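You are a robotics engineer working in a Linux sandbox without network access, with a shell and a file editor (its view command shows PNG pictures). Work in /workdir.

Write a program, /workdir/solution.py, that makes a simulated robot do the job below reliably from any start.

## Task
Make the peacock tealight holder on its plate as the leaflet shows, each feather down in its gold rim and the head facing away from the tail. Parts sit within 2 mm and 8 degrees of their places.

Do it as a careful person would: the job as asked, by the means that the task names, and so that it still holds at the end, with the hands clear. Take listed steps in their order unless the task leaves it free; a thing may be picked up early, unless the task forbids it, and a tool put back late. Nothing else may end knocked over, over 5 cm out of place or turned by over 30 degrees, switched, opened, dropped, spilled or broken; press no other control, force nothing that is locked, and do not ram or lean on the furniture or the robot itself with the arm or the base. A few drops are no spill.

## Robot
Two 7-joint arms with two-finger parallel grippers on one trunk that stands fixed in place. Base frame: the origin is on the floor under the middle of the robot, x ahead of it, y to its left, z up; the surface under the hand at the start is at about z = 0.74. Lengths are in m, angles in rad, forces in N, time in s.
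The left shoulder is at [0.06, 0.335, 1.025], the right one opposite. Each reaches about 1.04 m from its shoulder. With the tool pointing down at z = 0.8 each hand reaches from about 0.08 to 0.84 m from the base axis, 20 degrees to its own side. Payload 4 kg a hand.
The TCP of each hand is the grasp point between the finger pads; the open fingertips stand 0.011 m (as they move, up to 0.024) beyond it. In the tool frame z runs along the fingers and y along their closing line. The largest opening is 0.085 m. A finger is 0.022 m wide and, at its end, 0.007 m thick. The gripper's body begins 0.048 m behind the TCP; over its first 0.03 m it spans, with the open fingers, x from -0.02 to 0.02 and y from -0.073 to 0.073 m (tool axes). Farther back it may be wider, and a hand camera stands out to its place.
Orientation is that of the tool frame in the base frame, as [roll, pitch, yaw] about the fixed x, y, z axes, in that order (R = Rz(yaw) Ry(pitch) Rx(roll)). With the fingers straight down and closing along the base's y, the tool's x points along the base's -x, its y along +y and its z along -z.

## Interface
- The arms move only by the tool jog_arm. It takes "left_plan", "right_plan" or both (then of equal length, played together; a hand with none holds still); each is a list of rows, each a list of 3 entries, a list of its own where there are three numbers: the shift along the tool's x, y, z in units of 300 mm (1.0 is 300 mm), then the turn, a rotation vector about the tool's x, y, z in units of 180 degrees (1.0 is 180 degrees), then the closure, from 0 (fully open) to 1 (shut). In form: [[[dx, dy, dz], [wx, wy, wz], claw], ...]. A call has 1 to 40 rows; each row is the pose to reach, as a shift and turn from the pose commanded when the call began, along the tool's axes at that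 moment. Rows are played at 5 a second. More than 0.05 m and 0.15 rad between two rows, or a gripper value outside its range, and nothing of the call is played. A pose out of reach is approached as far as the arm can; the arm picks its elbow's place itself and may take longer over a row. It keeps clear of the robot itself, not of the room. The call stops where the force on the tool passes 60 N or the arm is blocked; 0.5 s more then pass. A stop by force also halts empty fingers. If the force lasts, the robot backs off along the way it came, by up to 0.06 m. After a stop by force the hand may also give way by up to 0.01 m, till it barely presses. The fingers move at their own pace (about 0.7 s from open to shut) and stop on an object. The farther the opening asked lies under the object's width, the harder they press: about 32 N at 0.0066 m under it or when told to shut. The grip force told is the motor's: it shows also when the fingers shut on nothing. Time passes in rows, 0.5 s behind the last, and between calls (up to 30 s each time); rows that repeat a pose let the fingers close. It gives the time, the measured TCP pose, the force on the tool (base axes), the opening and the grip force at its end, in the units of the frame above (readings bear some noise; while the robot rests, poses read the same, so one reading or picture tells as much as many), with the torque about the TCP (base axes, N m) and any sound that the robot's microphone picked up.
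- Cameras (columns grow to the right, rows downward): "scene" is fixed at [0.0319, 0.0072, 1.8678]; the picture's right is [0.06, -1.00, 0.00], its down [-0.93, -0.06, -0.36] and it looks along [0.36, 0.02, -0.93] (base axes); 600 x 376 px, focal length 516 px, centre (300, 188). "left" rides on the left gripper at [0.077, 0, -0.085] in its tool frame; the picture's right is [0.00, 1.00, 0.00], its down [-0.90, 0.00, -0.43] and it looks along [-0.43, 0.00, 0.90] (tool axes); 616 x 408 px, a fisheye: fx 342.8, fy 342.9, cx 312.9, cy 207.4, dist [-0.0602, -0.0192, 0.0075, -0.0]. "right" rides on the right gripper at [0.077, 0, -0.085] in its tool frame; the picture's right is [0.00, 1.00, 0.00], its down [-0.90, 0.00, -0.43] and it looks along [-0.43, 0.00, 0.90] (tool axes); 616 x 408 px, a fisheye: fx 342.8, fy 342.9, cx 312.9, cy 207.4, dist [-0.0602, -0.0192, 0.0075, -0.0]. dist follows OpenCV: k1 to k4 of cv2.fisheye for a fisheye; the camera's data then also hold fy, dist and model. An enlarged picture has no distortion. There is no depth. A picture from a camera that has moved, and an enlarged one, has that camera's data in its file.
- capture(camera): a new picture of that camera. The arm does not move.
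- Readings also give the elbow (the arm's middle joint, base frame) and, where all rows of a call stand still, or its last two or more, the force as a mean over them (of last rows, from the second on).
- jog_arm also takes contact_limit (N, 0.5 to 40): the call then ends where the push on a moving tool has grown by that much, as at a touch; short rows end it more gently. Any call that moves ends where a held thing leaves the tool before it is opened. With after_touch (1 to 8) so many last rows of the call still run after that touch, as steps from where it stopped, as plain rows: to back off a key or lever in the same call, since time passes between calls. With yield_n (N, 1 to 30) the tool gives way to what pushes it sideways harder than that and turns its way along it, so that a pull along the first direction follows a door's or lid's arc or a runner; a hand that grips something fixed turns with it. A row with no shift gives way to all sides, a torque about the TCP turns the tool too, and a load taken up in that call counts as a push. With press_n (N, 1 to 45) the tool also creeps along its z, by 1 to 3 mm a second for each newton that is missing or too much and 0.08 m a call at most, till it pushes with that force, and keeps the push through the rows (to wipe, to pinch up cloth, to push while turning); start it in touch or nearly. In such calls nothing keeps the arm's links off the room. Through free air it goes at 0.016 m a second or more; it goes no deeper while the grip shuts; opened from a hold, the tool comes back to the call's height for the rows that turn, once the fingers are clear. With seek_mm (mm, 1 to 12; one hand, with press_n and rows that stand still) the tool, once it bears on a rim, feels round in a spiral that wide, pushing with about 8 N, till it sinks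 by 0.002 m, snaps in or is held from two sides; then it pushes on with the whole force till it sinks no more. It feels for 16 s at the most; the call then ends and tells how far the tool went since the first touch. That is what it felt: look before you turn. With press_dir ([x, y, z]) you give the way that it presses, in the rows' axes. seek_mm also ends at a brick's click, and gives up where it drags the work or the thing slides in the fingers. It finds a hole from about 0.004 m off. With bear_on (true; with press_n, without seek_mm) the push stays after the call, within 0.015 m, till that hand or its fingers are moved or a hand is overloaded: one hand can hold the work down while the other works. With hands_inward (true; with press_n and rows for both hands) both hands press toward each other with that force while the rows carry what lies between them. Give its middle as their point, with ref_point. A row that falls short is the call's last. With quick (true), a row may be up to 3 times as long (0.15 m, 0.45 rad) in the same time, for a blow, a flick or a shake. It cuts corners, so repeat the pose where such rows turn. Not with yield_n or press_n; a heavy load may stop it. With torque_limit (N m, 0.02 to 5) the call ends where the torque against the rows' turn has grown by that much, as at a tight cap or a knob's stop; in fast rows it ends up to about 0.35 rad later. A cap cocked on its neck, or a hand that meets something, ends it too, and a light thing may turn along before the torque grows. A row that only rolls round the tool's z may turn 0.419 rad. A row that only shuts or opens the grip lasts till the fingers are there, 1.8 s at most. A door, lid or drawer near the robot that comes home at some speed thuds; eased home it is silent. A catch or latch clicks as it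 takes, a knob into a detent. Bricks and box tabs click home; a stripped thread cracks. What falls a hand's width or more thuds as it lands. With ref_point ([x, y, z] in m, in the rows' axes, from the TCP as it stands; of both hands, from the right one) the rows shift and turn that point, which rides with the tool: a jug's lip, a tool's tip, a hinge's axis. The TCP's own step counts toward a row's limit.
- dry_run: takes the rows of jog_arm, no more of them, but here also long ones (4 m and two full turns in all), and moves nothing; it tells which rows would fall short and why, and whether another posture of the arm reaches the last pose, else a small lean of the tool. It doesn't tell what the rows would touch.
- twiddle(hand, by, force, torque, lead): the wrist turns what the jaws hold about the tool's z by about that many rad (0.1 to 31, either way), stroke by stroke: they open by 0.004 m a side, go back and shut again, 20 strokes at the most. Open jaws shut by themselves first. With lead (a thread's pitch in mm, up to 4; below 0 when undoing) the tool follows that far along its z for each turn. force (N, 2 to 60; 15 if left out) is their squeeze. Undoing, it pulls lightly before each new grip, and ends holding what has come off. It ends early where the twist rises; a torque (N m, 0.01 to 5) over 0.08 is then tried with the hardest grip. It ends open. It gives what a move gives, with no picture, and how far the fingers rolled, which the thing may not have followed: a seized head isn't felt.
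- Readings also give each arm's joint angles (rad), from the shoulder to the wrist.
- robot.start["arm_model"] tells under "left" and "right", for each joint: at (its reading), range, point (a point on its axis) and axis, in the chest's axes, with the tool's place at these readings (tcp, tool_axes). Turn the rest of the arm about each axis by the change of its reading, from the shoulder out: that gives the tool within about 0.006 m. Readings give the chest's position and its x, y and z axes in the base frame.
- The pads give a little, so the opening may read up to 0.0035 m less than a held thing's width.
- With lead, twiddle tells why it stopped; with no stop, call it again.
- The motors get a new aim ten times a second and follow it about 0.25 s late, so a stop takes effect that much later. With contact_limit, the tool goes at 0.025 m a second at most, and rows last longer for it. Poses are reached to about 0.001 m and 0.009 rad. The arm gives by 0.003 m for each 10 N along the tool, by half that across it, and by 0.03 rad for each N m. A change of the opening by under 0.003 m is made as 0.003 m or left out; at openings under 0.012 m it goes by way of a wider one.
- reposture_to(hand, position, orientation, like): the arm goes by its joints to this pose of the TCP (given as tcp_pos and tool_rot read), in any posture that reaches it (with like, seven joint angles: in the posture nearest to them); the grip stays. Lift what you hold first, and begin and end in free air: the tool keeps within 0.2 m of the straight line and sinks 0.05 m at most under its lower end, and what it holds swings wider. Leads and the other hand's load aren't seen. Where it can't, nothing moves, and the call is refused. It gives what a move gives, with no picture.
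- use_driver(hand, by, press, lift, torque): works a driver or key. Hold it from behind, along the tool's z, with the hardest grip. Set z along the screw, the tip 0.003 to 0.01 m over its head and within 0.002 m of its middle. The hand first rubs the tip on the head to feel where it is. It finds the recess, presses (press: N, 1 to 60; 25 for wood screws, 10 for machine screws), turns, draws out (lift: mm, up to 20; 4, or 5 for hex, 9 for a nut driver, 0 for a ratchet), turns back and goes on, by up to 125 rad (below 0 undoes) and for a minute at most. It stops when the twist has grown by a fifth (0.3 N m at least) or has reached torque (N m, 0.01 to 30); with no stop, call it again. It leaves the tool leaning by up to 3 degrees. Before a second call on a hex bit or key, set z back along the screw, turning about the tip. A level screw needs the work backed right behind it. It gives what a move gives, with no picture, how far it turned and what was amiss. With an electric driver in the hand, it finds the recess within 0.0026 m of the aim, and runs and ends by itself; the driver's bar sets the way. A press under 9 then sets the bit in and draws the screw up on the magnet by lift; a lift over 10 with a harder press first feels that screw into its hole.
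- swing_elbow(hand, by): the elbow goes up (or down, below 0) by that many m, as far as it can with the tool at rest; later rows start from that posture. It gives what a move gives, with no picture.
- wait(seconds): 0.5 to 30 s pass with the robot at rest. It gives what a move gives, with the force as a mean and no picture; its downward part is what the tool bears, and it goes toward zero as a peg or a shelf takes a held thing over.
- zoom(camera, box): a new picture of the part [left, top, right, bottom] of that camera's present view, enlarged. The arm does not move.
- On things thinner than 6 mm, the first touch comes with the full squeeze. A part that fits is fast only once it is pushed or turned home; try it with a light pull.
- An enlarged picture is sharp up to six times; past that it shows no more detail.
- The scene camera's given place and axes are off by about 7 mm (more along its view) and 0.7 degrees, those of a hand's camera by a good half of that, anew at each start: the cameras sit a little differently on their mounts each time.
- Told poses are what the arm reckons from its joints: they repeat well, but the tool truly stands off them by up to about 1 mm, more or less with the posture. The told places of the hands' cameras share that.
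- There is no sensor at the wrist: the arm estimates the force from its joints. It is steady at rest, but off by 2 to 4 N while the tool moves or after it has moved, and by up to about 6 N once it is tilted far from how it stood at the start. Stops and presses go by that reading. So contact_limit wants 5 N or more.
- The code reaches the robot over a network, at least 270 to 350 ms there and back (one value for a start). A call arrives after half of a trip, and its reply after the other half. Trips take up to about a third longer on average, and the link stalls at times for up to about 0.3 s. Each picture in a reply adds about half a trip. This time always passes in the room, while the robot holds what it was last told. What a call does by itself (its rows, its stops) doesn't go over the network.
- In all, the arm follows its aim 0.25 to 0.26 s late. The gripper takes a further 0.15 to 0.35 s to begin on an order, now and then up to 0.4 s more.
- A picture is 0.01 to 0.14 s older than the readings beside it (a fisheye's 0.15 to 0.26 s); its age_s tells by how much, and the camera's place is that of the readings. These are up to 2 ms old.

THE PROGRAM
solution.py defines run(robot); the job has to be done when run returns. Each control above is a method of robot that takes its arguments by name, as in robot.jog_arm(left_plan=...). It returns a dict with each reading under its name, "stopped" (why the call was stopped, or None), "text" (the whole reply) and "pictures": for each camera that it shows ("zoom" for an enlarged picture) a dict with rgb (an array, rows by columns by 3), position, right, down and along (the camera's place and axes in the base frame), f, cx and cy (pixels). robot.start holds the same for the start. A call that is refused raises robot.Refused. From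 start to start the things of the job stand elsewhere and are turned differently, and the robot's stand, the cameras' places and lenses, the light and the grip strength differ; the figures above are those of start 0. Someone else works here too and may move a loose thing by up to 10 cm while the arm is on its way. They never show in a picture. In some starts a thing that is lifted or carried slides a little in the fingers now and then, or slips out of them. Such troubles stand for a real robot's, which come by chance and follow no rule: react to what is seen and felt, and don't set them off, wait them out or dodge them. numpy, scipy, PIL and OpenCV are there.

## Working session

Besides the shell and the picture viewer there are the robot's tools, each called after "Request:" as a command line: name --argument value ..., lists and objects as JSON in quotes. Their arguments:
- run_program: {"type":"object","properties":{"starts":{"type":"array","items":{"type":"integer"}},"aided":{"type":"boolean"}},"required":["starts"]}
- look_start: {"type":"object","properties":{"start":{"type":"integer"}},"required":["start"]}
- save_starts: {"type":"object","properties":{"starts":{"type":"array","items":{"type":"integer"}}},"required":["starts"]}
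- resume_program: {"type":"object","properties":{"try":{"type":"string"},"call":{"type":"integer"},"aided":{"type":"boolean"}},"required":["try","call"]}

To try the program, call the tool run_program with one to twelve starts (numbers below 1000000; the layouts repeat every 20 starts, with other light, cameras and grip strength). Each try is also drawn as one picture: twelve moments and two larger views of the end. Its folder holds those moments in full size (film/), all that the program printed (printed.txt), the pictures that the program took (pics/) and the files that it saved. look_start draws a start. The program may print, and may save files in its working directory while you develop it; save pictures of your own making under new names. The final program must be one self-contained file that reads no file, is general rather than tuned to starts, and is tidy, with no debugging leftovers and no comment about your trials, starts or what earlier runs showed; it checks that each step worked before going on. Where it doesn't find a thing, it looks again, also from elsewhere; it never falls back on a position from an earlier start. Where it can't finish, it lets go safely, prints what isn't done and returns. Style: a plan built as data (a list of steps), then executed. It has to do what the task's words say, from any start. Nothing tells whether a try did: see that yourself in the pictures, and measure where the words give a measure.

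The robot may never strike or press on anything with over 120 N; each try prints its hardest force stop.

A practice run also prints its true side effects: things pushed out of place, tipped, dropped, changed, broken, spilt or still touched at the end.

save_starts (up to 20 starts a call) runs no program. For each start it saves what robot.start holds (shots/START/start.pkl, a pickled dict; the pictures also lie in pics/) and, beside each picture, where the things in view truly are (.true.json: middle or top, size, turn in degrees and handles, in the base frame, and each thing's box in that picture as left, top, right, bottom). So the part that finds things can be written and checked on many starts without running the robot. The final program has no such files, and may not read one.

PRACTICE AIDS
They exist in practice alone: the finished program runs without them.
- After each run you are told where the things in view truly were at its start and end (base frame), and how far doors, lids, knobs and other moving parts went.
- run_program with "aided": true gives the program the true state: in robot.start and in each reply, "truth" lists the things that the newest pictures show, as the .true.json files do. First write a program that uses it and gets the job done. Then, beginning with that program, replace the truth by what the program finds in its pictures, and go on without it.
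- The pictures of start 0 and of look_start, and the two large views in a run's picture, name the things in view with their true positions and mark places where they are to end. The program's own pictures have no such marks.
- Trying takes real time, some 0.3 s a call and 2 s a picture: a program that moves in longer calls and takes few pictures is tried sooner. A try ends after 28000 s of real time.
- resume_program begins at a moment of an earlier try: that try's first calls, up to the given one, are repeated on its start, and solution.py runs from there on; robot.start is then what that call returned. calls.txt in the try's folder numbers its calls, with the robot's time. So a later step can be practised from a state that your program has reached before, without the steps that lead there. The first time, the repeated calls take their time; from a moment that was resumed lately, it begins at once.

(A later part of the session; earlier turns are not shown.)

```bash
cd /workdir; tail -n 25 src/80_builder.py; cat src/90_run.py; cat src/65_examine.py; cat src/50_world.py
```

```text
        if not seats:
            self.move_aside(thing, arm, grasp)
            return
        self.pick(arm, thing, grasp)
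        if self.insert(arm, slot):
            self.inspect(slot, self.let_go(arm))
        else:
            self.lay_down(arm)
            self.refind_plate(arm)
            self.world.notice(arm.look())

    def free_hands(self):
        """Puts down whatever a hand still holds."""
        for arm in self.arms:
            try:
                self.check_load(arm)
                if arm.load:
                    self.lay_down(arm)
            except Trouble:
                if arm.load:
                    drop = self.world.relief().gap(moved(arm.tcp, arm.extent()), NEAR)
                    arm.glide(raised(arm.aim, -drop), pace=0.004, contact_limit=TOUCH)
                    self.let_go(arm)


def persist(action, what):
    """Tries an action a few times; says whether it went through."""
    for _ in range(3):
        try:
            action()
            return True
        except Trouble as trouble:
            print(f"{what}: {trouble}")
    return False


def execute(builder, plan):
    """Works on the first step that is not done, until a last look finds all of them done."""
    seated, attempts = builder.world.seated, dict.fromkeys(plan, 0)
    while len(seated) < len(plan):
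        slot = next(slot for slot in plan if slot not in seated)
        attempts[slot] += 1
        if attempts[slot] > ATTEMPTS:
            return
        try:
            builder.attempt(slot)
        except Trouble as trouble:
            print(f"{slot}: {trouble}")
            builder.free_hands()
        if len(seated) == len(plan):
            persist(builder.review, "the last look")


def run(robot):
    builder = Builder(robot)
    if persist(builder.get_ready, "the survey"):
        execute(builder, PLAN)
    for arm in builder.by_turn():
        persist(lambda: builder.park(arm), "parking")
    undone = [str(slot) for slot in PLAN if slot not in builder.world.seated]
    print("Not done: " + "; ".join(undone) if undone else "The peacock tealight holder is finished.")
# ---------------------------------------------------------------- parts seen from close by

CONVINCING, CERTAIN = 0.45, 0.6     # the support from which a fit is believed, and from which it overrules what was expected


def turned_over(kind, T):
    return T @ shift(z=2 * kind.middle[2]) @ turn("x", np.pi)


def hidden_by(world, kind, T, but=None):
    """Gives the mask, for any view, of the fingers and of the things on the plate that are tall enough to hide the part."""
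    heights = moved(T, kind.body)[:, 2]
    level = heights.min() + 4 * MM if kind.is_ring else heights.max() - 4 * MM
    bodies = [moved(world.plate, POST)] + world.seated_bodies(but)
    return lambda view: view.gripper() | view.cover([body for body in bodies if body[:, 2].max() > level])


def fit_part(world, kind, views, start, reach, but=None, **options):
    """Aligns what can be seen of a part's outline."""
    model, colour = kind.outline
    blind = hidden_by(world, kind, start, but)
    if kind.form == "feather" and world.on_plate(start[:3, 3]):
        model = Sunk(model, world.plate[2, 3] + RIM_TOP + 1.5 * MM)
    elif colour == "any" and world.on_plate(start[:3, 3]):
        model, colour = kind.shape, kind.colour     # among the plate's many edges only its colour tells it
    fit = align(model, colour, views, start, reach, blind=blind, **options)
    if (colour == "shine" or kind.is_ring) and fit.support < CERTAIN:     # tilted, a rim is dull and a wall in the shade
        colours = [kind.colour] * (colour == "shine") + ["any"] * (angle_between(start[:3, 2], UP) > 15 * DEG)
        fit = best_of([fit] + [align(kind.shape, colour, views, start, reach, blind=blind, **options) for colour in colours])
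    if kind is HEAD and len(views) > 1:     # from above, its back looks much like its breast
        starts = [fit.pose @ turn("z", angle * DEG) for angle in (120, 180, 240)]
        fit = best_of([fit] + [align(model, colour, views, T, reach, blind=blind, **options) for T in starts])
    return fit


def fit_seated(world, slot, views, seat):
    """The best fit of a slot's part in its seat, or stuck anywhere on the way down to it."""
    kind, heights = slot.kind, np.arange(0, slot.entry - slot.seat[2, 3] + 2 * MM, 4 * MM)
    level = fit_part(world, kind, views, seat, 3 * MM, slot, give=SLIDING)
    free = best_of(fit_part(world, kind, views, raised(seat, height), 4 * MM, slot) for height in heights)
    if kind.face and max(level.support, free.support) > CONVINCING:
        return best_of(align(kind.face, "any", views, fit.pose, 1 * MM, blind=hidden_by(world, kind, seat, slot))
                       for fit in (level, free))
    return level if free.support < level.support + 0.15 else free


def identify(world, views, thing):
    """The part of the thing's colour that both views show near its place, or None."""
    colour, patches = thing.kind.colour, []
    for view in views:
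        contours = view.blobs(colour, ~world.blind(view) & ~world.fixtures(view, colour))
        contours = [c for c in contours if cv2.contourArea(cv2.convexHull(c)) * view.cell ** 2 > 120 * MM ** 2]
        aim = view.project(thing.place).tolist()
        patches.append(sorted(contours, key=lambda c: -cv2.pointPolygonTest(cv2.convexHull(c), aim, True))[:2])
    for contours in product(*patches):
        fits = [(kind, fit_part(world, kind, views, T, 3 * MM)) for kind in PARTS if kind.colour == colour
                for misfit, T in poses_within(kind, views, contours)[:4] if misfit < 1.6 * MM]
        fits = [(kind, fit) for kind, fit in fits if fit.support > CONVINCING and rests(world, kind, fit.pose)]
        if fits:
            kind, fit = max(fits, key=lambda pair: pair[1].support)
            return Thing(kind, moved(fit.pose, kind.middle), fit.pose, support=fit.support)
    return None


def single_out(world, views, thing):
    """A part on the plate whose colour the plate's own gold and its glare have too, or None."""
    kind = thing.kind
    likeness = [np.maximum(view.map(kind.colour), view.map("wood") * (kind is CUP)) for view in views]
    evidence = [np.where(alike > 0.5, ~world.fixtures(view, kind.colour), -1) * ~world.blind(view)
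                for view, alike in zip(views, likeness)]
    near = np.r_[thing.place[:2], world.plate[2, 3] + POST_TOP]
    fit = best_of(fit_part(world, kind, views, T, 4 * MM) for T in poses_covering(kind, views, evidence, near)[:5])
    bodies = [moved(fit.pose, piece) for piece in kind.shape.pieces]
    unexplained = np.concatenate([layer[view.cover(bodies)] for view, layer in zip(views, evidence)])
    if fit.support > CERTAIN and unexplained.mean() > 0.1 and rests(world, kind, fit.pose):
        return Thing(kind, moved(fit.pose, kind.middle), fit.pose, support=fit.support)
    return None


def rests(world, kind, T):
    """Whether a pose has the part at a height where it could lie."""
    return -6 * MM < moved(T, kind.body)[:, 2].min() - world.table < 0.08


def face_up(thing, views):
    """The pose with the feather's gem on its z side, or None if no view shows a face."""
    kind, votes = thing.kind, []
    for view, (sign, T) in product(views, ((1, thing.pose), (-1, turned_over(kind, thing.pose)))):
        gem = moved(T, circle(1.5 * MM, 2 * kind.middle[2], n=12))
        facing = unit(view.eye - gem.mean(0)) @ T[:3, 2]
        if facing > 0.3:
            votes.append(sign * facing * (0.6 - sample(view.map(kind.colour), view.project(gem)).mean()))
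    if abs(sum(votes)) < 0.1:
        return None
    return thing.pose if sum(votes) > 0 else turned_over(kind, thing.pose)


def levelled(world, kind, T):
    """The pose set exactly on the ground if it is nearly so."""
    ground = world.ground(T[:3, 3])
    if angle_between(T[:3, 2], UP) < 4 * DEG and abs(T[2, 3] - ground) < 2 * MM:
        middle = moved(T, kind.middle)
        return pose(upright(T)[:3, :3], (*middle[:2], ground + kind.middle[2])) @ shift(*-kind.middle)
    return T


def measure_load(load, view, sunk_to=0.0, search=False):
    """Fits a held part, in the tool frame, near where it was taken; its height and tilt there count as known."""
    kind = load.kind
    squeeze = np.diag([1, min(view.opening / load.grasp.hold.width, 1), 1, 1])
    shape = kind.outline[0] if kind.outline[1] == "any" else kind.shape
    model = Sunk(Squeezed(shape, inv(load.taken) @ squeeze @ load.taken), sunk_to)
    starts = [view.tool @ load.taken]
    z = starts[0][:3, 2]
    x = unit(np.cross(view.tool[:3, 1], z))
    give = (0.003, 0.001, 1e-5, 1e-4, 1e-4, {"feather": 0.2, "head": 0.02, "round": 1e-4}[kind.form])

    def fit(colour, start, reach):
        return align(model, colour, [view], start, reach, give, View.gripper, axes=np.c_[x, np.cross(z, x), z])

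    if search:
        starts.append(fit(kind.colour if kind.form == "round" else "shade", starts[0], 3 * MM).pose)
    best = best_of(fit("any", start, 1.2 * MM) for start in starts)
    return Fit(inv(view.tool) @ best.pose, best.support)


# ---------------------------------------------------------------- what is on the table

MAT_HALF = np.array([0.150, 0.350])
LEAFLET_HALF, LEAFLET_LENGTH, LEAFLET_LEAN = 0.21, 0.305, 30 * DEG
LEAFLET = Solid(moved(turn("y", LEAFLET_LEAN), lattice((0,), (-LEAFLET_HALF, LEAFLET_HALF), (0.004, LEAFLET_LENGTH))))
FELT = Solid(lattice(*[(3 * MM - half, half - 3 * MM) for half in MAT_HALF], (0,)))
AREA = (np.array([0.0, -1.0]), np.array([1.15, 0.9]))
WORK_AREA = lattice((0.33, 0.56), (-0.32, 0.22), (0,))
WALL_BEYOND_MAT, TABLE_BEFORE_MAT = 0.28, 0.045
PLATE_COLOURS = ("gold", "white")       # those of the plate's fittings, in the shade and in the glare


@dataclass(eq=False)
class Thing:
    """A loose thing; its pose is known once it has been looked at closely."""
    kind: Kind
    place: np.ndarray
    pose: np.ndarray = None
    distance: float = 0.0       # from how near it has been seen
    sightings: int = 1
    support: float = 0.8        # how well its pose fitted the pictures
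    failures: int = 0


def rectangle(x0, x1, y0, y1):
    return lattice((x0, x1), (y0, y1), (0,))


def match(overhead, evidence, patches, yaws):
    """The level pose at which weighted patches best match the evidence, and the score out of 1."""
    half = int(max(np.linalg.norm(points[:, :2], axis=1).max() for points, _ in patches) / overhead.cell) + 1
    padded = np.pad(evidence * overhead.seen, half).astype(np.float32)
    best = (-1.0, None)
    for yaw in yaws:
        template = np.zeros((2 * half + 1,) * 2, np.float32)
        for points, weight in patches:
            corners = moved(turn("z", yaw), points)[:, :2] / overhead.cell + half
            cv2.fillConvexPoly(template, cv2.convexHull(np.round(corners * 16).astype(np.int32)), weight, shift=4)
        _, score, _, at = cv2.minMaxLoc(cv2.matchTemplate(padded, template / np.abs(template).sum(), cv2.TM_CCORR))
        if score > best[0]:
            best = (score, pose(None, overhead.place(at)) @ turn("z", yaw))
    return best[1], best[0]


def recognise(view, colour, contour, level):
    """The loose thing that a patch of colour may be, or None."""
    hull = cv2.convexHull(contour)
    middle, sides, _ = cv2.minAreaRect((view.on_level(hull[:, 0], level)[:, :2] / MM).astype(np.float32))
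    short, long = np.sort(sides) + view.cell / MM
    inside = cv2.fillConvexPoly(np.zeros(view.raw.shape[:2], np.uint8), hull, 1) > 0
    own = inside & (view.map(colour) > 0.5)
    filled, light = own.sum() / inside.sum(), np.percentile(view.tone[2][own], 30)
    if colour == "gold":
        kind = None if long < 36 or long > 90 or short < 18 else CUP if filled > 0.6 else GOLD_BANGLE
    elif colour == "white":
        kind = TEALIGHT if 28 < long < 50 and short > 18 and filled > 0.7 else None
    elif colour == "purple":
        kind = PURPLE_BANGLE if long > 35 else None
    elif colour == "wood":
        kind = STAND if 18 < long < 38 and short > 14 and filled > 0.7 and light > -0.9 else None
    elif colour == "blue" and (long > 48 or light < -1.5):
        kind = HEAD if 18 < long < 130 else None
    else:
        kind = {"green": GREEN, "teal": TEAL, "blue": BLUE}[colour] if 12 < long < 80 and short > 7 else None
    place = np.r_[np.array(middle) * MM, level]
    return kind and Thing(kind, place, distance=span(place - view.eye))


class Relief:
    """The height of whatever stands on each spot of the table."""
    CELL = 1 * MM

    def __init__(self, table, bodies):
        heights = np.full(np.round((AREA[1] - AREA[0]) / self.CELL).astype(int)[::-1], table, np.float32)
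        for body in sorted(bodies, key=lambda body: body[:, 2].max()):
            corners = np.round((body[:, :2] - AREA[0]) / self.CELL * 16).astype(np.int32)
            cv2.fillConvexPoly(heights, cv2.convexHull(corners), float(body[:, 2].max()), shift=4)
        self.layers = {0: heights}

    def gap(self, points, margin):
        """How far the lowest of the points (last but one axis) stays above the things within a margin of it."""
        cells = round(margin / self.CELL)
        if cells not in self.layers:
            self.layers[cells] = cv2.dilate(self.layers[0], np.ones((2 * cells + 1,) * 2))
        return (points[..., 2] - sample(self.layers[cells], (points[..., :2] - AREA[0]) / self.CELL)).min(-1)


class World:
    """What the cameras have found so far."""

    def __init__(self):
        self.table = TABLE_GUESS
        self.plate = self.mat = self.leaflet = None
        self.things = []
        self.seated = {}        # slot -> pose in the plate's frame

    @property
    def felt(self):
        return self.table + MAT_THICKNESS

    def on_plate(self, point):
        outline = cv2.convexHull(PLATE_OUTLINE[:, :2].astype(np.float32))
        return cv2.pointPolygonTest(outline, moved(inv(self.plate), point)[:2].tolist(), False) > 0

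    def forget(self, thing):
        self.things = [other for other in self.things if other is not thing]

    def add(self, thing):
        """Notes an examined thing in place of the earlier sightings of it."""
        body = cv2.convexHull(self.body_of(thing)[:, :2].astype(np.float32))
        self.things = [other for other in self.things if other.kind.colour != thing.kind.colour
                       or cv2.pointPolygonTest(body, other.place[:2].tolist(), True) < -8 * MM] + [thing]

    def ground(self, point):
        """The height of the table, mat or plate under a point."""
        if self.on_plate(point):
            return self.plate[2, 3]
        return self.felt if (np.abs(moved(inv(self.mat), point)[:2]) < MAT_HALF + 5 * MM).all() else self.table

    def body_of(self, thing):
        if thing.pose is not None:
            return moved(thing.pose, thing.kind.body)
        return thing.place * (1, 1, 0) + circle(thing.kind.radius, self.ground(thing.place) + np.ptp(thing.kind.body[:, 2]) + 2 * MM)

    def seated_bodies(self, but=None):
        return [moved(self.plate @ T, slot.kind.body) for slot, T in self.seated.items() if slot is not but]

    def leaflet_body(self):
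        foot = rectangle(-0.004, 0.19, -LEAFLET_HALF - 0.004, LEAFLET_HALF + 0.004)
        top = LEAFLET.points[LEAFLET.points[:, 2] > 0.1] * (1, 1.03, 1.03)
        return moved(self.leaflet, np.vstack([foot, top]))

    def relief(self, *without):
        """The obstacles, leaving out some loose things; before the survey, anything may be as tall as the leaflet."""
        if self.plate is None:
            return Relief(self.table + LEAFLET_LENGTH * np.cos(LEAFLET_LEAN), [])
        bodies = [moved(self.mat, rectangle(*(np.outer(MAT_HALF + 1 * MM, (-1, 1)).ravel()))), moved(self.plate, PLATE_OUTLINE)]
        bodies += [moved(self.plate, body) for body in PLATE_FITTINGS] + self.seated_bodies()
        bodies += [self.body_of(thing) for thing in self.things if not any(
            thing is other or thing.pose is None and span((thing.place - other.place)[:2]) < 0.7 * other.kind.radius
            for other in without)]
        bodies += [moved(self.mat, rectangle(-1, 1, -1.5, -MAT_HALF[1] - WALL_BEYOND_MAT) + UP)]
        if self.leaflet is not None:
            side = LEAFLET_HALF + 3 * MM
            for rise in np.arange(0.01, LEAFLET_LENGTH * np.cos(LEAFLET_LEAN) + 0.02, 0.01):
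                strip = rectangle((rise - 0.01) * np.tan(LEAFLET_LEAN) - 6 * MM, 0.2, -side, side)
                bodies.append(moved(self.leaflet, strip + UP * rise))
        return Relief(self.table, bodies)

    def blind(self, view):
        """The pixels in which the table cannot be seen."""
        if self.leaflet is None:
            return view.gripper()
        return view.gripper() | view.cover([self.leaflet_body()], 2)

    def fixtures(self, view, colour, but=None):
        """The pixels where that colour belongs to the plate or to what is already seated on it."""
        bodies = [moved(self.plate @ T, slot.kind.body) for slot, T in self.seated.items()
                  if slot is not but and (slot.kind.colour == colour or colour in PLATE_COLOURS)]
        if colour in PLATE_COLOURS:
            bodies += [moved(self.plate, body) for body in PLATE_FITTINGS]
        if colour == "wood":
            felt = view.cover([moved(self.mat, FELT.points * (0.97, 0.985, 1))])
            return ~felt | view.cover([moved(self.plate, PLATE_OUTLINE * 1.05)])
        return view.cover(bodies, 2.0 * MM / view.cell + 1)

    def find_plate(self, views):
        """Finds the plate roughly, by its red outline; says whether it did."""
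        overhead = Overhead(views, self.blind, *AREA, self.felt + PLATE_THICKNESS, 4 * MM)
        evidence = overhead.map("red") - np.maximum(overhead.map("felt"), overhead.map("wood"))
        plate, score = match(overhead, evidence, [(PLATE_OUTLINE * 1.2, -1.0), (PLATE_OUTLINE, 1.0)], np.arange(0, 360, 4) * DEG)
        if score > 0.35:
            self.plate = plate
        return score > 0.35

    def find_furniture(self, views):
        """Finds the mat and the leaflet."""
        overhead = Overhead(views, View.gripper, *AREA, self.felt, 3 * MM)
        wood, (x, y) = overhead.map("wood"), MAT_HALF
        patches = [(rectangle(-x - 0.03, x + 0.03, -y - 0.03, y + 0.03), -1.0), (rectangle(-x, x, -y, y), 1.0),
                   (rectangle(0.03 - x, x - 0.03, 0.03 - y, y - 0.03), 0.1)]
        mat, score = match(overhead, 1 - 2 * wood, patches, np.arange(-45, 46, 1.5) * DEG)
        if score < 0.4:
            raise Trouble("the mat was not found")
        self.mat = align(FELT, "felt", views, mat, 8 * MM, SLIDING, View.gripper).pose

        on_mat = (np.abs(moved(inv(self.mat), overhead.points)[..., :2]) < MAT_HALF + 3 * MM).all(-1)
        near = np.linalg.norm(overhead.points - self.mat[:3, 3], axis=2) < 0.5
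        evidence = ((1 - wood) * ramp(overhead.tone[2], -0.3, 0.4) - wood) * (near & ~on_mat)
        y = LEAFLET_HALF
        patches = [(rectangle(-0.025, 0.05, -y - 0.06, y + 0.06), -1.0), (rectangle(0, 0.05, -y, y), 1.0)]
        leaflet, score = match(overhead, evidence, patches, heading(self.mat[:3, 0]) + np.arange(-45, 46, 1.5) * DEG)
        if score < 0.45:
            raise Trouble("the leaflet was not found")
        self.leaflet = align(LEAFLET, "paper", views, raised(leaflet, -MAT_THICKNESS), 20 * MM, SLIDING, View.gripper).pose

    def sightings(self, view, colour, but=None):
        """The things of a colour that a view shows whole, each with its contour."""
        blind, found = self.blind(view), []
        edge = cv2.dilate(blind.astype(np.uint8), disc(2)) > 0
        for contour in view.blobs(colour, ~blind & ~self.fixtures(view, colour, but)):
            if not view.contains(contour).all() or sample(edge, contour).mean() > 0.15:
                continue
            rough = view.on_level(contour.mean(0), self.felt)
            if (np.abs(moved(inv(self.mat), rough)[:2]) < MAT_HALF + 0.24).all():
                thing = recognise(view, colour, contour, self.ground(rough) + 7 * MM)
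                found += [(thing, contour)] if thing else []
        return found

    def same(self, view, old, new, contour):
        """Whether a new sighting is of a thing that is already known."""
        slack = 0.015 * new.distance + 3 * MM
        if old.pose is None:
            return span((new.place - old.place)[:2]) < 0.6 * max(old.kind.radius, new.kind.radius) + slack
        outline = cv2.convexHull(view.project(self.body_of(old)).astype(np.float32))
        return cv2.pointPolygonTest(outline, contour.mean(0).tolist(), True) > -slack * view.f / new.distance

    def notice(self, view):
        """Brings the list of loose things up to date with a view."""
        blind = cv2.dilate(self.blind(view).astype(np.uint8), disc(0.02 / view.cell)) > 0
        missed = []
        for thing in self.things:
            rim = view.project(thing.place + circle(thing.kind.radius + 0.015, n=8))
            if span(thing.place - view.eye) < 0.32 and view.contains(rim).all() and not sample(blind, rim).any():
                spot = view.cover([self.body_of(thing)])
                faint = np.maximum(view.map(thing.kind.colour), view.map("white"))[spot].mean() < 0.15      # glare is white
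                if faint or thing.kind is STAND and thing.sightings < 2:
                    missed.append(thing)
        for colour in ("green", "teal", "blue", "purple", "gold", "white", "wood"):
            for new, contour in self.sightings(view, colour):
                twins = [old for old in self.things if old.kind.colour == colour and self.same(view, old, new, contour)]
                if not twins:
                    self.things.append(new)
                    continue
                old = min(twins, key=lambda old: span(new.place - old.place))
                old.sightings += 1
                missed = [thing for thing in missed if thing is not old]
                if old.pose is None and new.distance < old.distance:
                    old.kind, old.place, old.distance = new.kind, new.place, new.distance
        self.things = [thing for thing in self.things if thing not in missed]
```

```bash
cd /workdir; cat src/40_arm.py; cat dev/trace.py dev/far.py
```

```text
# ---------------------------------------------------------------- the arms

class Chain:
    """Kinematics of one arm, from the model in robot.start."""

    def __init__(self, start, side):
        model = start["arm_model"][side]
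        chest = pose(np.array(start["chest axes"]).T, start["chest position"])
        self.zero = np.array(model["at"])
        self.limits = np.array(model["range"])
        self.points = moved(chest, model["point"])
        self.axes = unit(np.array(model["axis"]) @ chest[:3, :3].T)
        self.tool = chest @ pose(Rotation.from_matrix(np.array(model["tool_axes"]).T).as_matrix(), model["tcp"])
        self.shoulder, self.pole = self.points[1], moved(chest, (-0.05, 0, 0))
        self.wall = -0.6        # the y of the wall on the robot's right; a cautious guess until the table has been seen
        self.shunned = []       # postures that the robot lately failed to get to

    def skeleton(self, joints):
        """The tool's pose, and a point and the direction of each joint's axis."""
        T, points, axes = np.eye(4), np.empty((7, 3)), np.empty((7, 3))
        for i, (point, axis) in enumerate(zip(self.points, self.axes)):
            points[i], axes[i] = T[:3, :3] @ point + T[:3, 3], T[:3, :3] @ axis
            rotation = spin(axis * (joints[i] - self.zero[i]))
            T = T @ pose(rotation, point - rotation @ point)
        return T @ self.tool, points, axes

    def forward(self, joints):
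        """The tool's pose and the Jacobian."""
        T, points, axes = self.skeleton(joints)
        return T, np.vstack([np.cross(axes, T[:3, 3] - points).T, axes.T])

    def room(self, joints):
        """How much farther than needed the links stay from the wall, the other arm and the camera's pole, and the hand from its own arm."""
        T, points, _ = self.skeleton(joints)
        hand = np.linspace(points[5], backed(T, 0.08)[:3, 3], 4)[:, :2]
        links = np.vstack([np.linspace(points[1], points[3], 6)[:, :2], np.linspace(points[3], points[5], 7)[:, :2], hand])
        uprights = ((links, self.shoulder[:2] * (1, -1), 0.2), (links, self.pole[:2], 0.15), (hand, self.shoulder[:2], 0.18))
        return min(links[:, 1].min() - self.wall - 0.065,
                   *(np.linalg.norm(part - upright, axis=1).min() - needed for part, upright, needed in uprights))

    def converge(self, joints, goal):
        joints = joints.copy()
        for _ in range(30):
            T, jacobian = self.forward(joints)
            error = np.r_[goal[:3, 3] - T[:3, 3], cv2.Rodrigues(goal[:3, :3] @ T[:3, :3].T)[0].ravel()]
            if span(error) < 1e-4:
                return (joints + np.pi) % (2 * np.pi) - np.pi
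            jacobian[:, 2] = 0
            step = jacobian.T @ np.linalg.solve(jacobian @ jacobian.T + 1e-4 * np.eye(6), error)
            joints += step * min(1.0, 0.5 / np.abs(step).max())
        return None

    def allows(self, joints, least_room=0.0):
        """Whether a posture keeps off the joints' limits and the robot itself."""
        within = ((joints > self.limits[:, 0] + 0.05) & (joints < self.limits[:, 1] - 0.05)).all() and joints[3] > 0.25
        return bool(within and self.room(joints) > least_room)

    def reaches(self, goal):
        """Whether the pose has a posture that is worth trying."""
        joints = self.solve(goal)
        return joints is not None and all(np.abs(joints - other).max() > 0.25 for other in self.shunned[-4:])

    def solve(self, goal):
        """An elbow-up posture for the pose, away from joint limits, singularities and the robot itself, or None."""
        wrist = moved(goal, [0, 0, -0.31]) - self.shoulder
        if not 0.29 < span(wrist) < 0.725:
            return None
        for swivel in (0.0, 0.35, -0.35, 0.7, -0.7):
            joints = np.array([0.0, 0.6, swivel, 1.5, 0.0, 1.1, 0.0])
            T = self.forward(joints)[0]
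            bearing = heading(wrist) - heading(T[:3, 3] - self.shoulder)
            joints[0] = ((bearing + np.pi) % (2 * np.pi) - np.pi) * np.sign(self.axes[0, 2])
            T, jacobian = self.forward(joints)
            joints[6] = heading(T[:3, :3].T @ goal[:3, 0]) * np.sign(jacobian[3:, 6] @ T[:3, 2])
            joints = self.converge(joints, goal)
            if joints is None:
                continue
            slack = np.minimum(joints - self.limits[:, 0], self.limits[:, 1] - joints)
            if slack.min() > 0.12 and slack[6] > 0.2 and joints[3] > 0.35 and joints[5] > 0.3 and abs(joints[4]) < 2.0:
                if self.room(joints) > 0:
                    return joints
        return None


class Arm:
    """One arm with its gripper and hand camera."""

    def __init__(self, robot, side):
        self.robot, self.side = robot, side
        self.chain = Chain(robot.start, side)
        self.lens = Lens()
        self.closure = 0.0
        self.load = None
        self.snags = 0          # how many ways in a row it could not follow
        self.bias = np.zeros(3)     # from where the tool reads to where its camera's place puts it
        self.read(robot.start)
        self.aim = self.tcp

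    def read(self, reply):
        told = {name[len(self.side) + 1:]: value for name, value in reply.items() if name.startswith(self.side + "_")}
        self.tcp = pose(Rotation.from_euler("xyz", told["tool_rot"]).as_matrix(), told["tcp_pos"] + self.bias)
        self.joints = np.array(told["joint angles"])
        self.opening = told["gripper_width"]
        self.force, self.squeeze = np.array(told["wrist_force"]), told["gripper_force"]
        self.stopped = reply["stopped"]

    def arrive(self, reply, goal):
        """Takes in a move's reply; says whether the move ran to its end."""
        self.read(reply)
        done = not self.stopped and span(self.tcp[:3, 3] - goal[:3, 3]) < 6 * MM
        self.aim = goal if done else self.tcp
        return done

    def hop(self, goal, joints, splits=2):
        """Goes by the joints to the pose, in the posture given; a refused move is tried in halves."""
        try:
            reply = self.robot.reposture_to(
                hand=self.side, position=(goal[:3, 3] - self.bias).tolist(), like=joints.tolist(),
                orientation=Rotation.from_matrix(goal[:3, :3]).as_euler("xyz").tolist())
        except self.robot.Refused as refusal:
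            if not splits:
                raise Trouble(f"the {self.side} arm cannot go there: {refusal}") from None
            middle = (self.joints + joints) / 2
            return self.hop(self.chain.forward(middle)[0], middle, splits - 1) and self.hop(goal, joints, splits - 1)
        return self.arrive(reply, goal)

    def glide(self, goal, pace=0.03, rest=0, **options):
        """Goes in a straight line to the pose, in rows no longer than pace."""
        way = untwist(inv(self.aim) @ goal)
        count = int(np.clip(np.ceil(max(span(way[:3]) / pace, span(way[3:]) / 0.1)), 1, 40 - rest))
        shares = np.r_[np.arange(1, count + 1) / count, np.ones(rest)]
        rows = [[(way[:3] * s / 0.3).tolist(), (way[3:] * s / np.pi).tolist(), self.closure] for s in shares]
        try:
            reply = self.robot.jog_arm(**{self.side + "_plan": rows}, **options)
        except self.robot.Refused as refusal:
            raise Trouble(f"the {self.side} arm cannot go there: {refusal}") from None
        return self.arrive(reply, goal)

    def raise_elbow(self):
        try:
            self.read(self.robot.swing_elbow(hand=self.side, by=0.2))
        except self.robot.Refused as refusal:
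            raise Trouble(f"the {self.side} elbow cannot be raised: {refusal}") from None

    def set_opening(self, opening, rest=1):
        closure = float(np.clip(1 - opening / FULL_OPENING, 0, 1))
        if closure != self.closure:
            self.closure = closure
            self.glide(self.aim, rest=rest)

    @property
    def gripping(self):
        """Whether the fingers, which are never told to shut fully, press on something."""
        return self.squeeze > 1.0

    def extent(self):
        """Points on the hand and on what it holds, in the tool frame."""
        load = [moved(self.load.pose, self.load.kind.body)] if self.load else []
        return np.vstack([hand_points(self.opening), finger_points(self.opening, 0)] + load)

    def look(self, point=None, radius=0.0):
        """A picture of the ball of that radius round the point, or a wide one."""
        box, distance = WIDE_BOX, 1.06 * (moved(self.aim, CAMERA[:3, 3])[2] - TABLE_GUESS)
        if point is not None:
            q = moved(inv(self.aim @ CAMERA @ self.lens.mount), point)
            off = np.arctan2(span(q[:2]), q[2])
            middle = np.array([313, 207]) + 343 * off * (1 - 0.06 * off ** 2 - 0.02 * off ** 4) * unit(q[:2])
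            middle = np.clip(middle, 20, (596, 388))
            half = max(343 * np.arctan2(radius, span(q)), 35)
            box, distance = np.clip(np.r_[middle - half, middle + half], 0, (616, 408, 616, 408)), q[2]
        reply = self.robot.zoom(camera=self.side, box=[int(v) for v in box])
        view = View(reply["pictures"]["zoom"], self.lens, self.opening, distance)
        error = view.tool[:3, 3] - self.tcp[:3, 3]
        self.bias, self.aim, self.tcp = self.bias + error, shift(*error) @ self.aim, shift(*error) @ self.tcp
        return view




# ---- development tracing (not part of the program)
import pickle, time, traceback, functools
np.set_printoptions(suppress=True, linewidth=220, precision=1)
LOG, LINES, CLOCK = [], [], [0.0]
def rpy(T): return np.r_[T[:3,3]*1000,np.degrees(Rotation.from_matrix(T[:3,:3]).as_euler('xyz'))]
def say(*a): LINES.append(f"[{len(LOG):4d} {CLOCK[0]:6.0f}] "+' '.join(str(x) for x in a))
class Recorder:
    def __init__(s, robot): s.robot, s.start, s.Refused = robot, robot.start, robot.Refused
    def __getattr__(s, name):
        def call(**k):
            try: r = getattr(s.robot, name)(**k)
            except s.robot.Refused as e:
                LOG.append((name, k, str(e))); say('REFUSED', name, e); raise
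            q = dict(r); q['pictures'] = {c: {a: b for a, b in p.items() if a != 'rgb'} for c, p in r.get('pictures', {}).items()}
            LOG.append((name, k, q)); CLOCK[0] = r.get('time', CLOCK[0])
            if r.get('stopped'): say('STOPPED', name, r['stopped'])
            return r
        return call
def wrap(owner, name, show):
    f = owner[name] if isinstance(owner, dict) else getattr(owner, name)
    @functools.wraps(f)
    def g(*a, **k):
        t0 = time.process_time()
        try: r = f(*a, **k)
        except Trouble as e:
            say(name, 'TROUBLE', e); raise
        try: m = show(r, *a, **k)
        except Exception as e: m = f'(trace error {e!r})'
        if m is not None: say(name, m, '(%.1fs)' % (time.process_time()-t0) if time.process_time()-t0 > 3 else '')
        return r
    if isinstance(owner, dict): owner[name] = g
    else: setattr(owner, name, g)
def th(t): return None if t is None else f"{t.kind.name} {rpy(t.pose) if t.pose is not None else t.place*1000} s{t.support:.2f} n{t.sightings}"
def gr(g): return f"w{g.hold.width*1000:.0f} gap{g.gap*1000:.1f} lean{lean(g.settled)/DEG:.0f} cost{g.cost:.1f} {rpy(g.tool)}"
G = globals()
_align = align
LAST = []
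def align(*a, **k):
    f = _align(*a, **k); LAST.append((a[3], f)); del LAST[:-6]; return f
def lastfit(i): s, f = LAST[i]; return f"s{f.support:.2f}/{f.expected} d{rpy(inv(s)@f.pose)}"
wrap(Builder, 'survey', lambda r, b, v: f"plate {rpy(b.world.plate)} mat {rpy(b.world.mat)} leaflet {rpy(b.world.leaflet)} grey {[a.lens.grey for a in b.arms]}\n" + '\n'.join('      '+th(t) for t in b.world.things))
wrap(G, 'calibrate', lambda r, lens, *a: f"{rpy(r[0])} misfit {r[1]:.1f} mount {untwist(lens.mount)*1000}")
wrap(Builder, 'examine', lambda r, b, t: f"{b.arm.side} {th(t)} -> {th(r)} " + (f"mid {r.place*1000} "+truth(r.place) if r else ''))
wrap(Builder, 'choose_grasp', lambda r, b, t, s, **k: f"{'IGNORING ' if k else ''}{r[0].side} {'seat' if r[1].seats else 'move'} {gr(r[1])} tool {rpy(t.pose@r[1].tool)}" if r[0] else 'none')
wrap(Builder, 'drag', lambda r, b, t: th(t))
wrap(Builder, 'pick', lambda r, b, a, t, g: f"opening {a.opening*1000:.1f} F {a.squeeze} load {rpy(inv(a.load.pose))}")
def truth(p, T=np.eye(4)):
    r = LOG[-1][2] if LOG and not isinstance(LOG[-1][2], str) else {}
    ts = r.get('truth'); ts = ts.get('things') if isinstance(ts, dict) else ts
    if not ts: return ''
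    t = min(ts, key=lambda t: span(np.array(t['centre'])-p)+('plate' in t['name']))
    return f"TRUE {t['name'][:12]} {moved(inv(T),t['centre'])*1000} yaw{t['yaw']-heading(T[:3,0])/DEG:.0f} tilt{t['tilt']}"
def ml(r, l, v, *a, **k):
    m = moved(r.pose, l.kind.middle)
    return f"s{r.support:.2f} d{(m-moved(l.taken,l.kind.middle))[:2]*1000} yaw{untwist(inv(l.taken)@r.pose)[5]/DEG:.1f} mid {m*1000} " + truth(moved(v.tool, m), v.tool)
wrap(G, 'measure_load', ml)
wrap(Builder, 'track_plate', lambda r, b, *a, **k: f"{r} {lastfit(-1)}")
def lu(r, b, a, s, h): return f"{r} off {rpy(inv(b.target(s))@a.tcp@a.load.pose)} aim-tcp {(a.aim-a.tcp)[:3,3]*1000}"
wrap(Builder, 'line_up', lu)
wrap(Builder, 'insert', lambda r, b, a, s: f"{r} off {rpy(inv(b.target(s))@a.tcp@a.load.pose)} force {a.force}")
wrap(Builder, 'topple', lambda r, b, t: f"{r} {th(t)}")
wrap(Builder, 'nudge', lambda r, b, t: th(t))
wrap(Builder, 'inspect', lambda r, b, s, t=None: f"{s}: {s in b.world.seated} " + (str(rpy(inv(b.world.plate@s.seat)@r.pose)) if r else 'NONE') + ' ' + ' '.join('%.2f' % f.support for _, f in LAST) + ' ' + truth(moved(b.seat(s), s.kind.middle), b.seat(s)))
wrap(Builder, 'clear_seat', lambda r, b, s, t: r or None)
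wrap(Builder, 'lay_down', lambda r, b, a: th(b.world.things[-1]))
wrap(Builder, 'refind_plate', lambda r, b, a: rpy(b.world.plate))
wrap(Builder, 'review', lambda r, b: len(b.world.seated))
wrap(Builder, 'attempt', lambda r, b, s: f"==== {s} {s in b.world.seated}")
wrap(G, 'route', lambda r, a, g, rel: f"{a.side} {len(r)} legs" if len(r) > 3 else None)
_run = run
def run(robot):
    t0 = time.time()
    try: _run(Recorder(robot))
    except Exception:
        say(traceback.format_exc()); print(traceback.format_exc()[-1500:])
    finally:
        print('calls', len(LOG), 'sim', round(CLOCK[0]), 'cpu', round(time.process_time()), 'real', round(time.time()-t0))
        if 'REPLAY' not in G:
            st = dict(robot.start); st.pop('pictures', None)
            pickle.dump(dict(start=st, log=LOG), open('log.pkl', 'wb'))
            open('trace.txt', 'w').write('\n'.join(LINES)+'\n')


# ---- development: makes it drag far feathers
PLAN[:] = PLAN[9:12] + PLAN[-1:]
_choose = Builder.choose_grasp
def choose(self, thing, slot, **k):
    return (None, None) if thing.place[0] > 0.725 else _choose(self, thing, slot, **k)
Builder.choose_grasp = choose
```

```bash
cd /workdir/dev; cat at.py fv.py tw.sh; ls /workdir; ls /workdir/runs | tail -5
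```

```text
"""from at import *: M, B = at(run, call): the run's own program replayed up to a call"""
import sys, importlib.util; sys.path.insert(0,'/workdir/dev')
from replay import *
np.set_printoptions(precision=1,suppress=True,linewidth=200)
def at(run, call):
    spec = importlib.util.spec_from_file_location('old', f'/workdir/runs/{run}/solution.py'); M = importlib.util.module_from_spec(spec); sys.modules['old']=M; spec.loader.exec_module(M); M.REPLAY = True
    R = Replay(run, call); B = []
    init = M.Builder.__init__
    def keep(s, r): init(s, r); B.append(s)
    M.Builder.__init__ = keep
    try: M.run(R)
    except End as e: print('replay:', e)
    return M, B[0], R
if __name__ == '__main__':
    M, B, R = at(sys.argv[1], int(sys.argv[2]))
    for t in B.world.things: print(M.th(t))
"""fv.py RUN CALL...: the views of the last fit_part before each call"""
import sys, importlib.util, pickle; sys.path.insert(0,'/workdir/dev')
from replay import *
import cv2
run,calls=sys.argv[1],list(map(int,sys.argv[2:]))
spec = importlib.util.spec_from_file_location('old', f'/workdir/runs/{run}/solution.py'); M = importlib.util.module_from_spec(spec); sys.modules['old']=M; spec.loader.exec_module(M); M.REPLAY = True
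fp=M.fit_part; out={}
R=Replay(run,max(calls)+1)
def fit_part(world,kind,views,start,reach,but=None,**o):
    f=fp(world,kind,views,start,reach,but,**o)
    c=min([c for c in calls if c>=len(M.LOG)] or [0])
    if c and c-len(M.LOG)<3 and f.support>out.get(c,(-1,))[0]:
        ims=[]
        for v in views:
            img=(255*(np.clip(v.raw,0,255)/255)**0.6).astype(np.uint8)
            for p in v.project(M.moved(f.pose,kind.shape.outline(v,f.pose)[0]))[::2]: cv2.circle(img,(int(p[0]),int(p[1])),1,(0,255,255),-1)
            m=np.dstack([(v.map(kind.colour)*255).astype(np.uint8)]*3)
            x,y=v.project(M.moved(f.pose,kind.middle)); h=int(1.4*kind.radius/v.cell)
            crop=lambda i: cv2.resize(cv2.getRectSubPix(i,(2*h,2*h),(x,y)),(300,300))
            im=np.vstack([crop(img),crop(m)]); cv2.putText(im,f'{len(M.LOG)} s{f.support:.2f}',(5,20),0,0.7,(255,255,255),2); ims.append(im)
        out[c]=(f.support,np.hstack(ims))
    return f
M.fit_part=fit_part
try: M.run(R)
except End as e: print(e)
cv2.imwrite('/tmp/o.png',np.hstack([o[1] for o in out.values()])[...,::-1])
#!/bin/bash
# tw.sh run from to [width]: all trace lines in a range of calls
grep -v "^      " /workdir/runs/$1/trace.txt | awk -F'[][ ]+' -v a=$2 -v b=$3 '$2>=a && $2<=b' | grep -v "insert TROUBLE\|attempt TROUBLE\|calibrate\|survey" | sed 's/  */ /g; s/small green feather/green/g; s/large \(teal\|blue\) feather/\1/g; s/examine \(\w*\).*->/ex \1/; s/measure_load/ml/; s/track_plate/tp/' | cut -c1-${4:-150}
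build.sh
dev
ov.py
pics
runs
shots
solution.py
src
start0
038_start176
038_start178
038_start179
039_start176
039_start185
```

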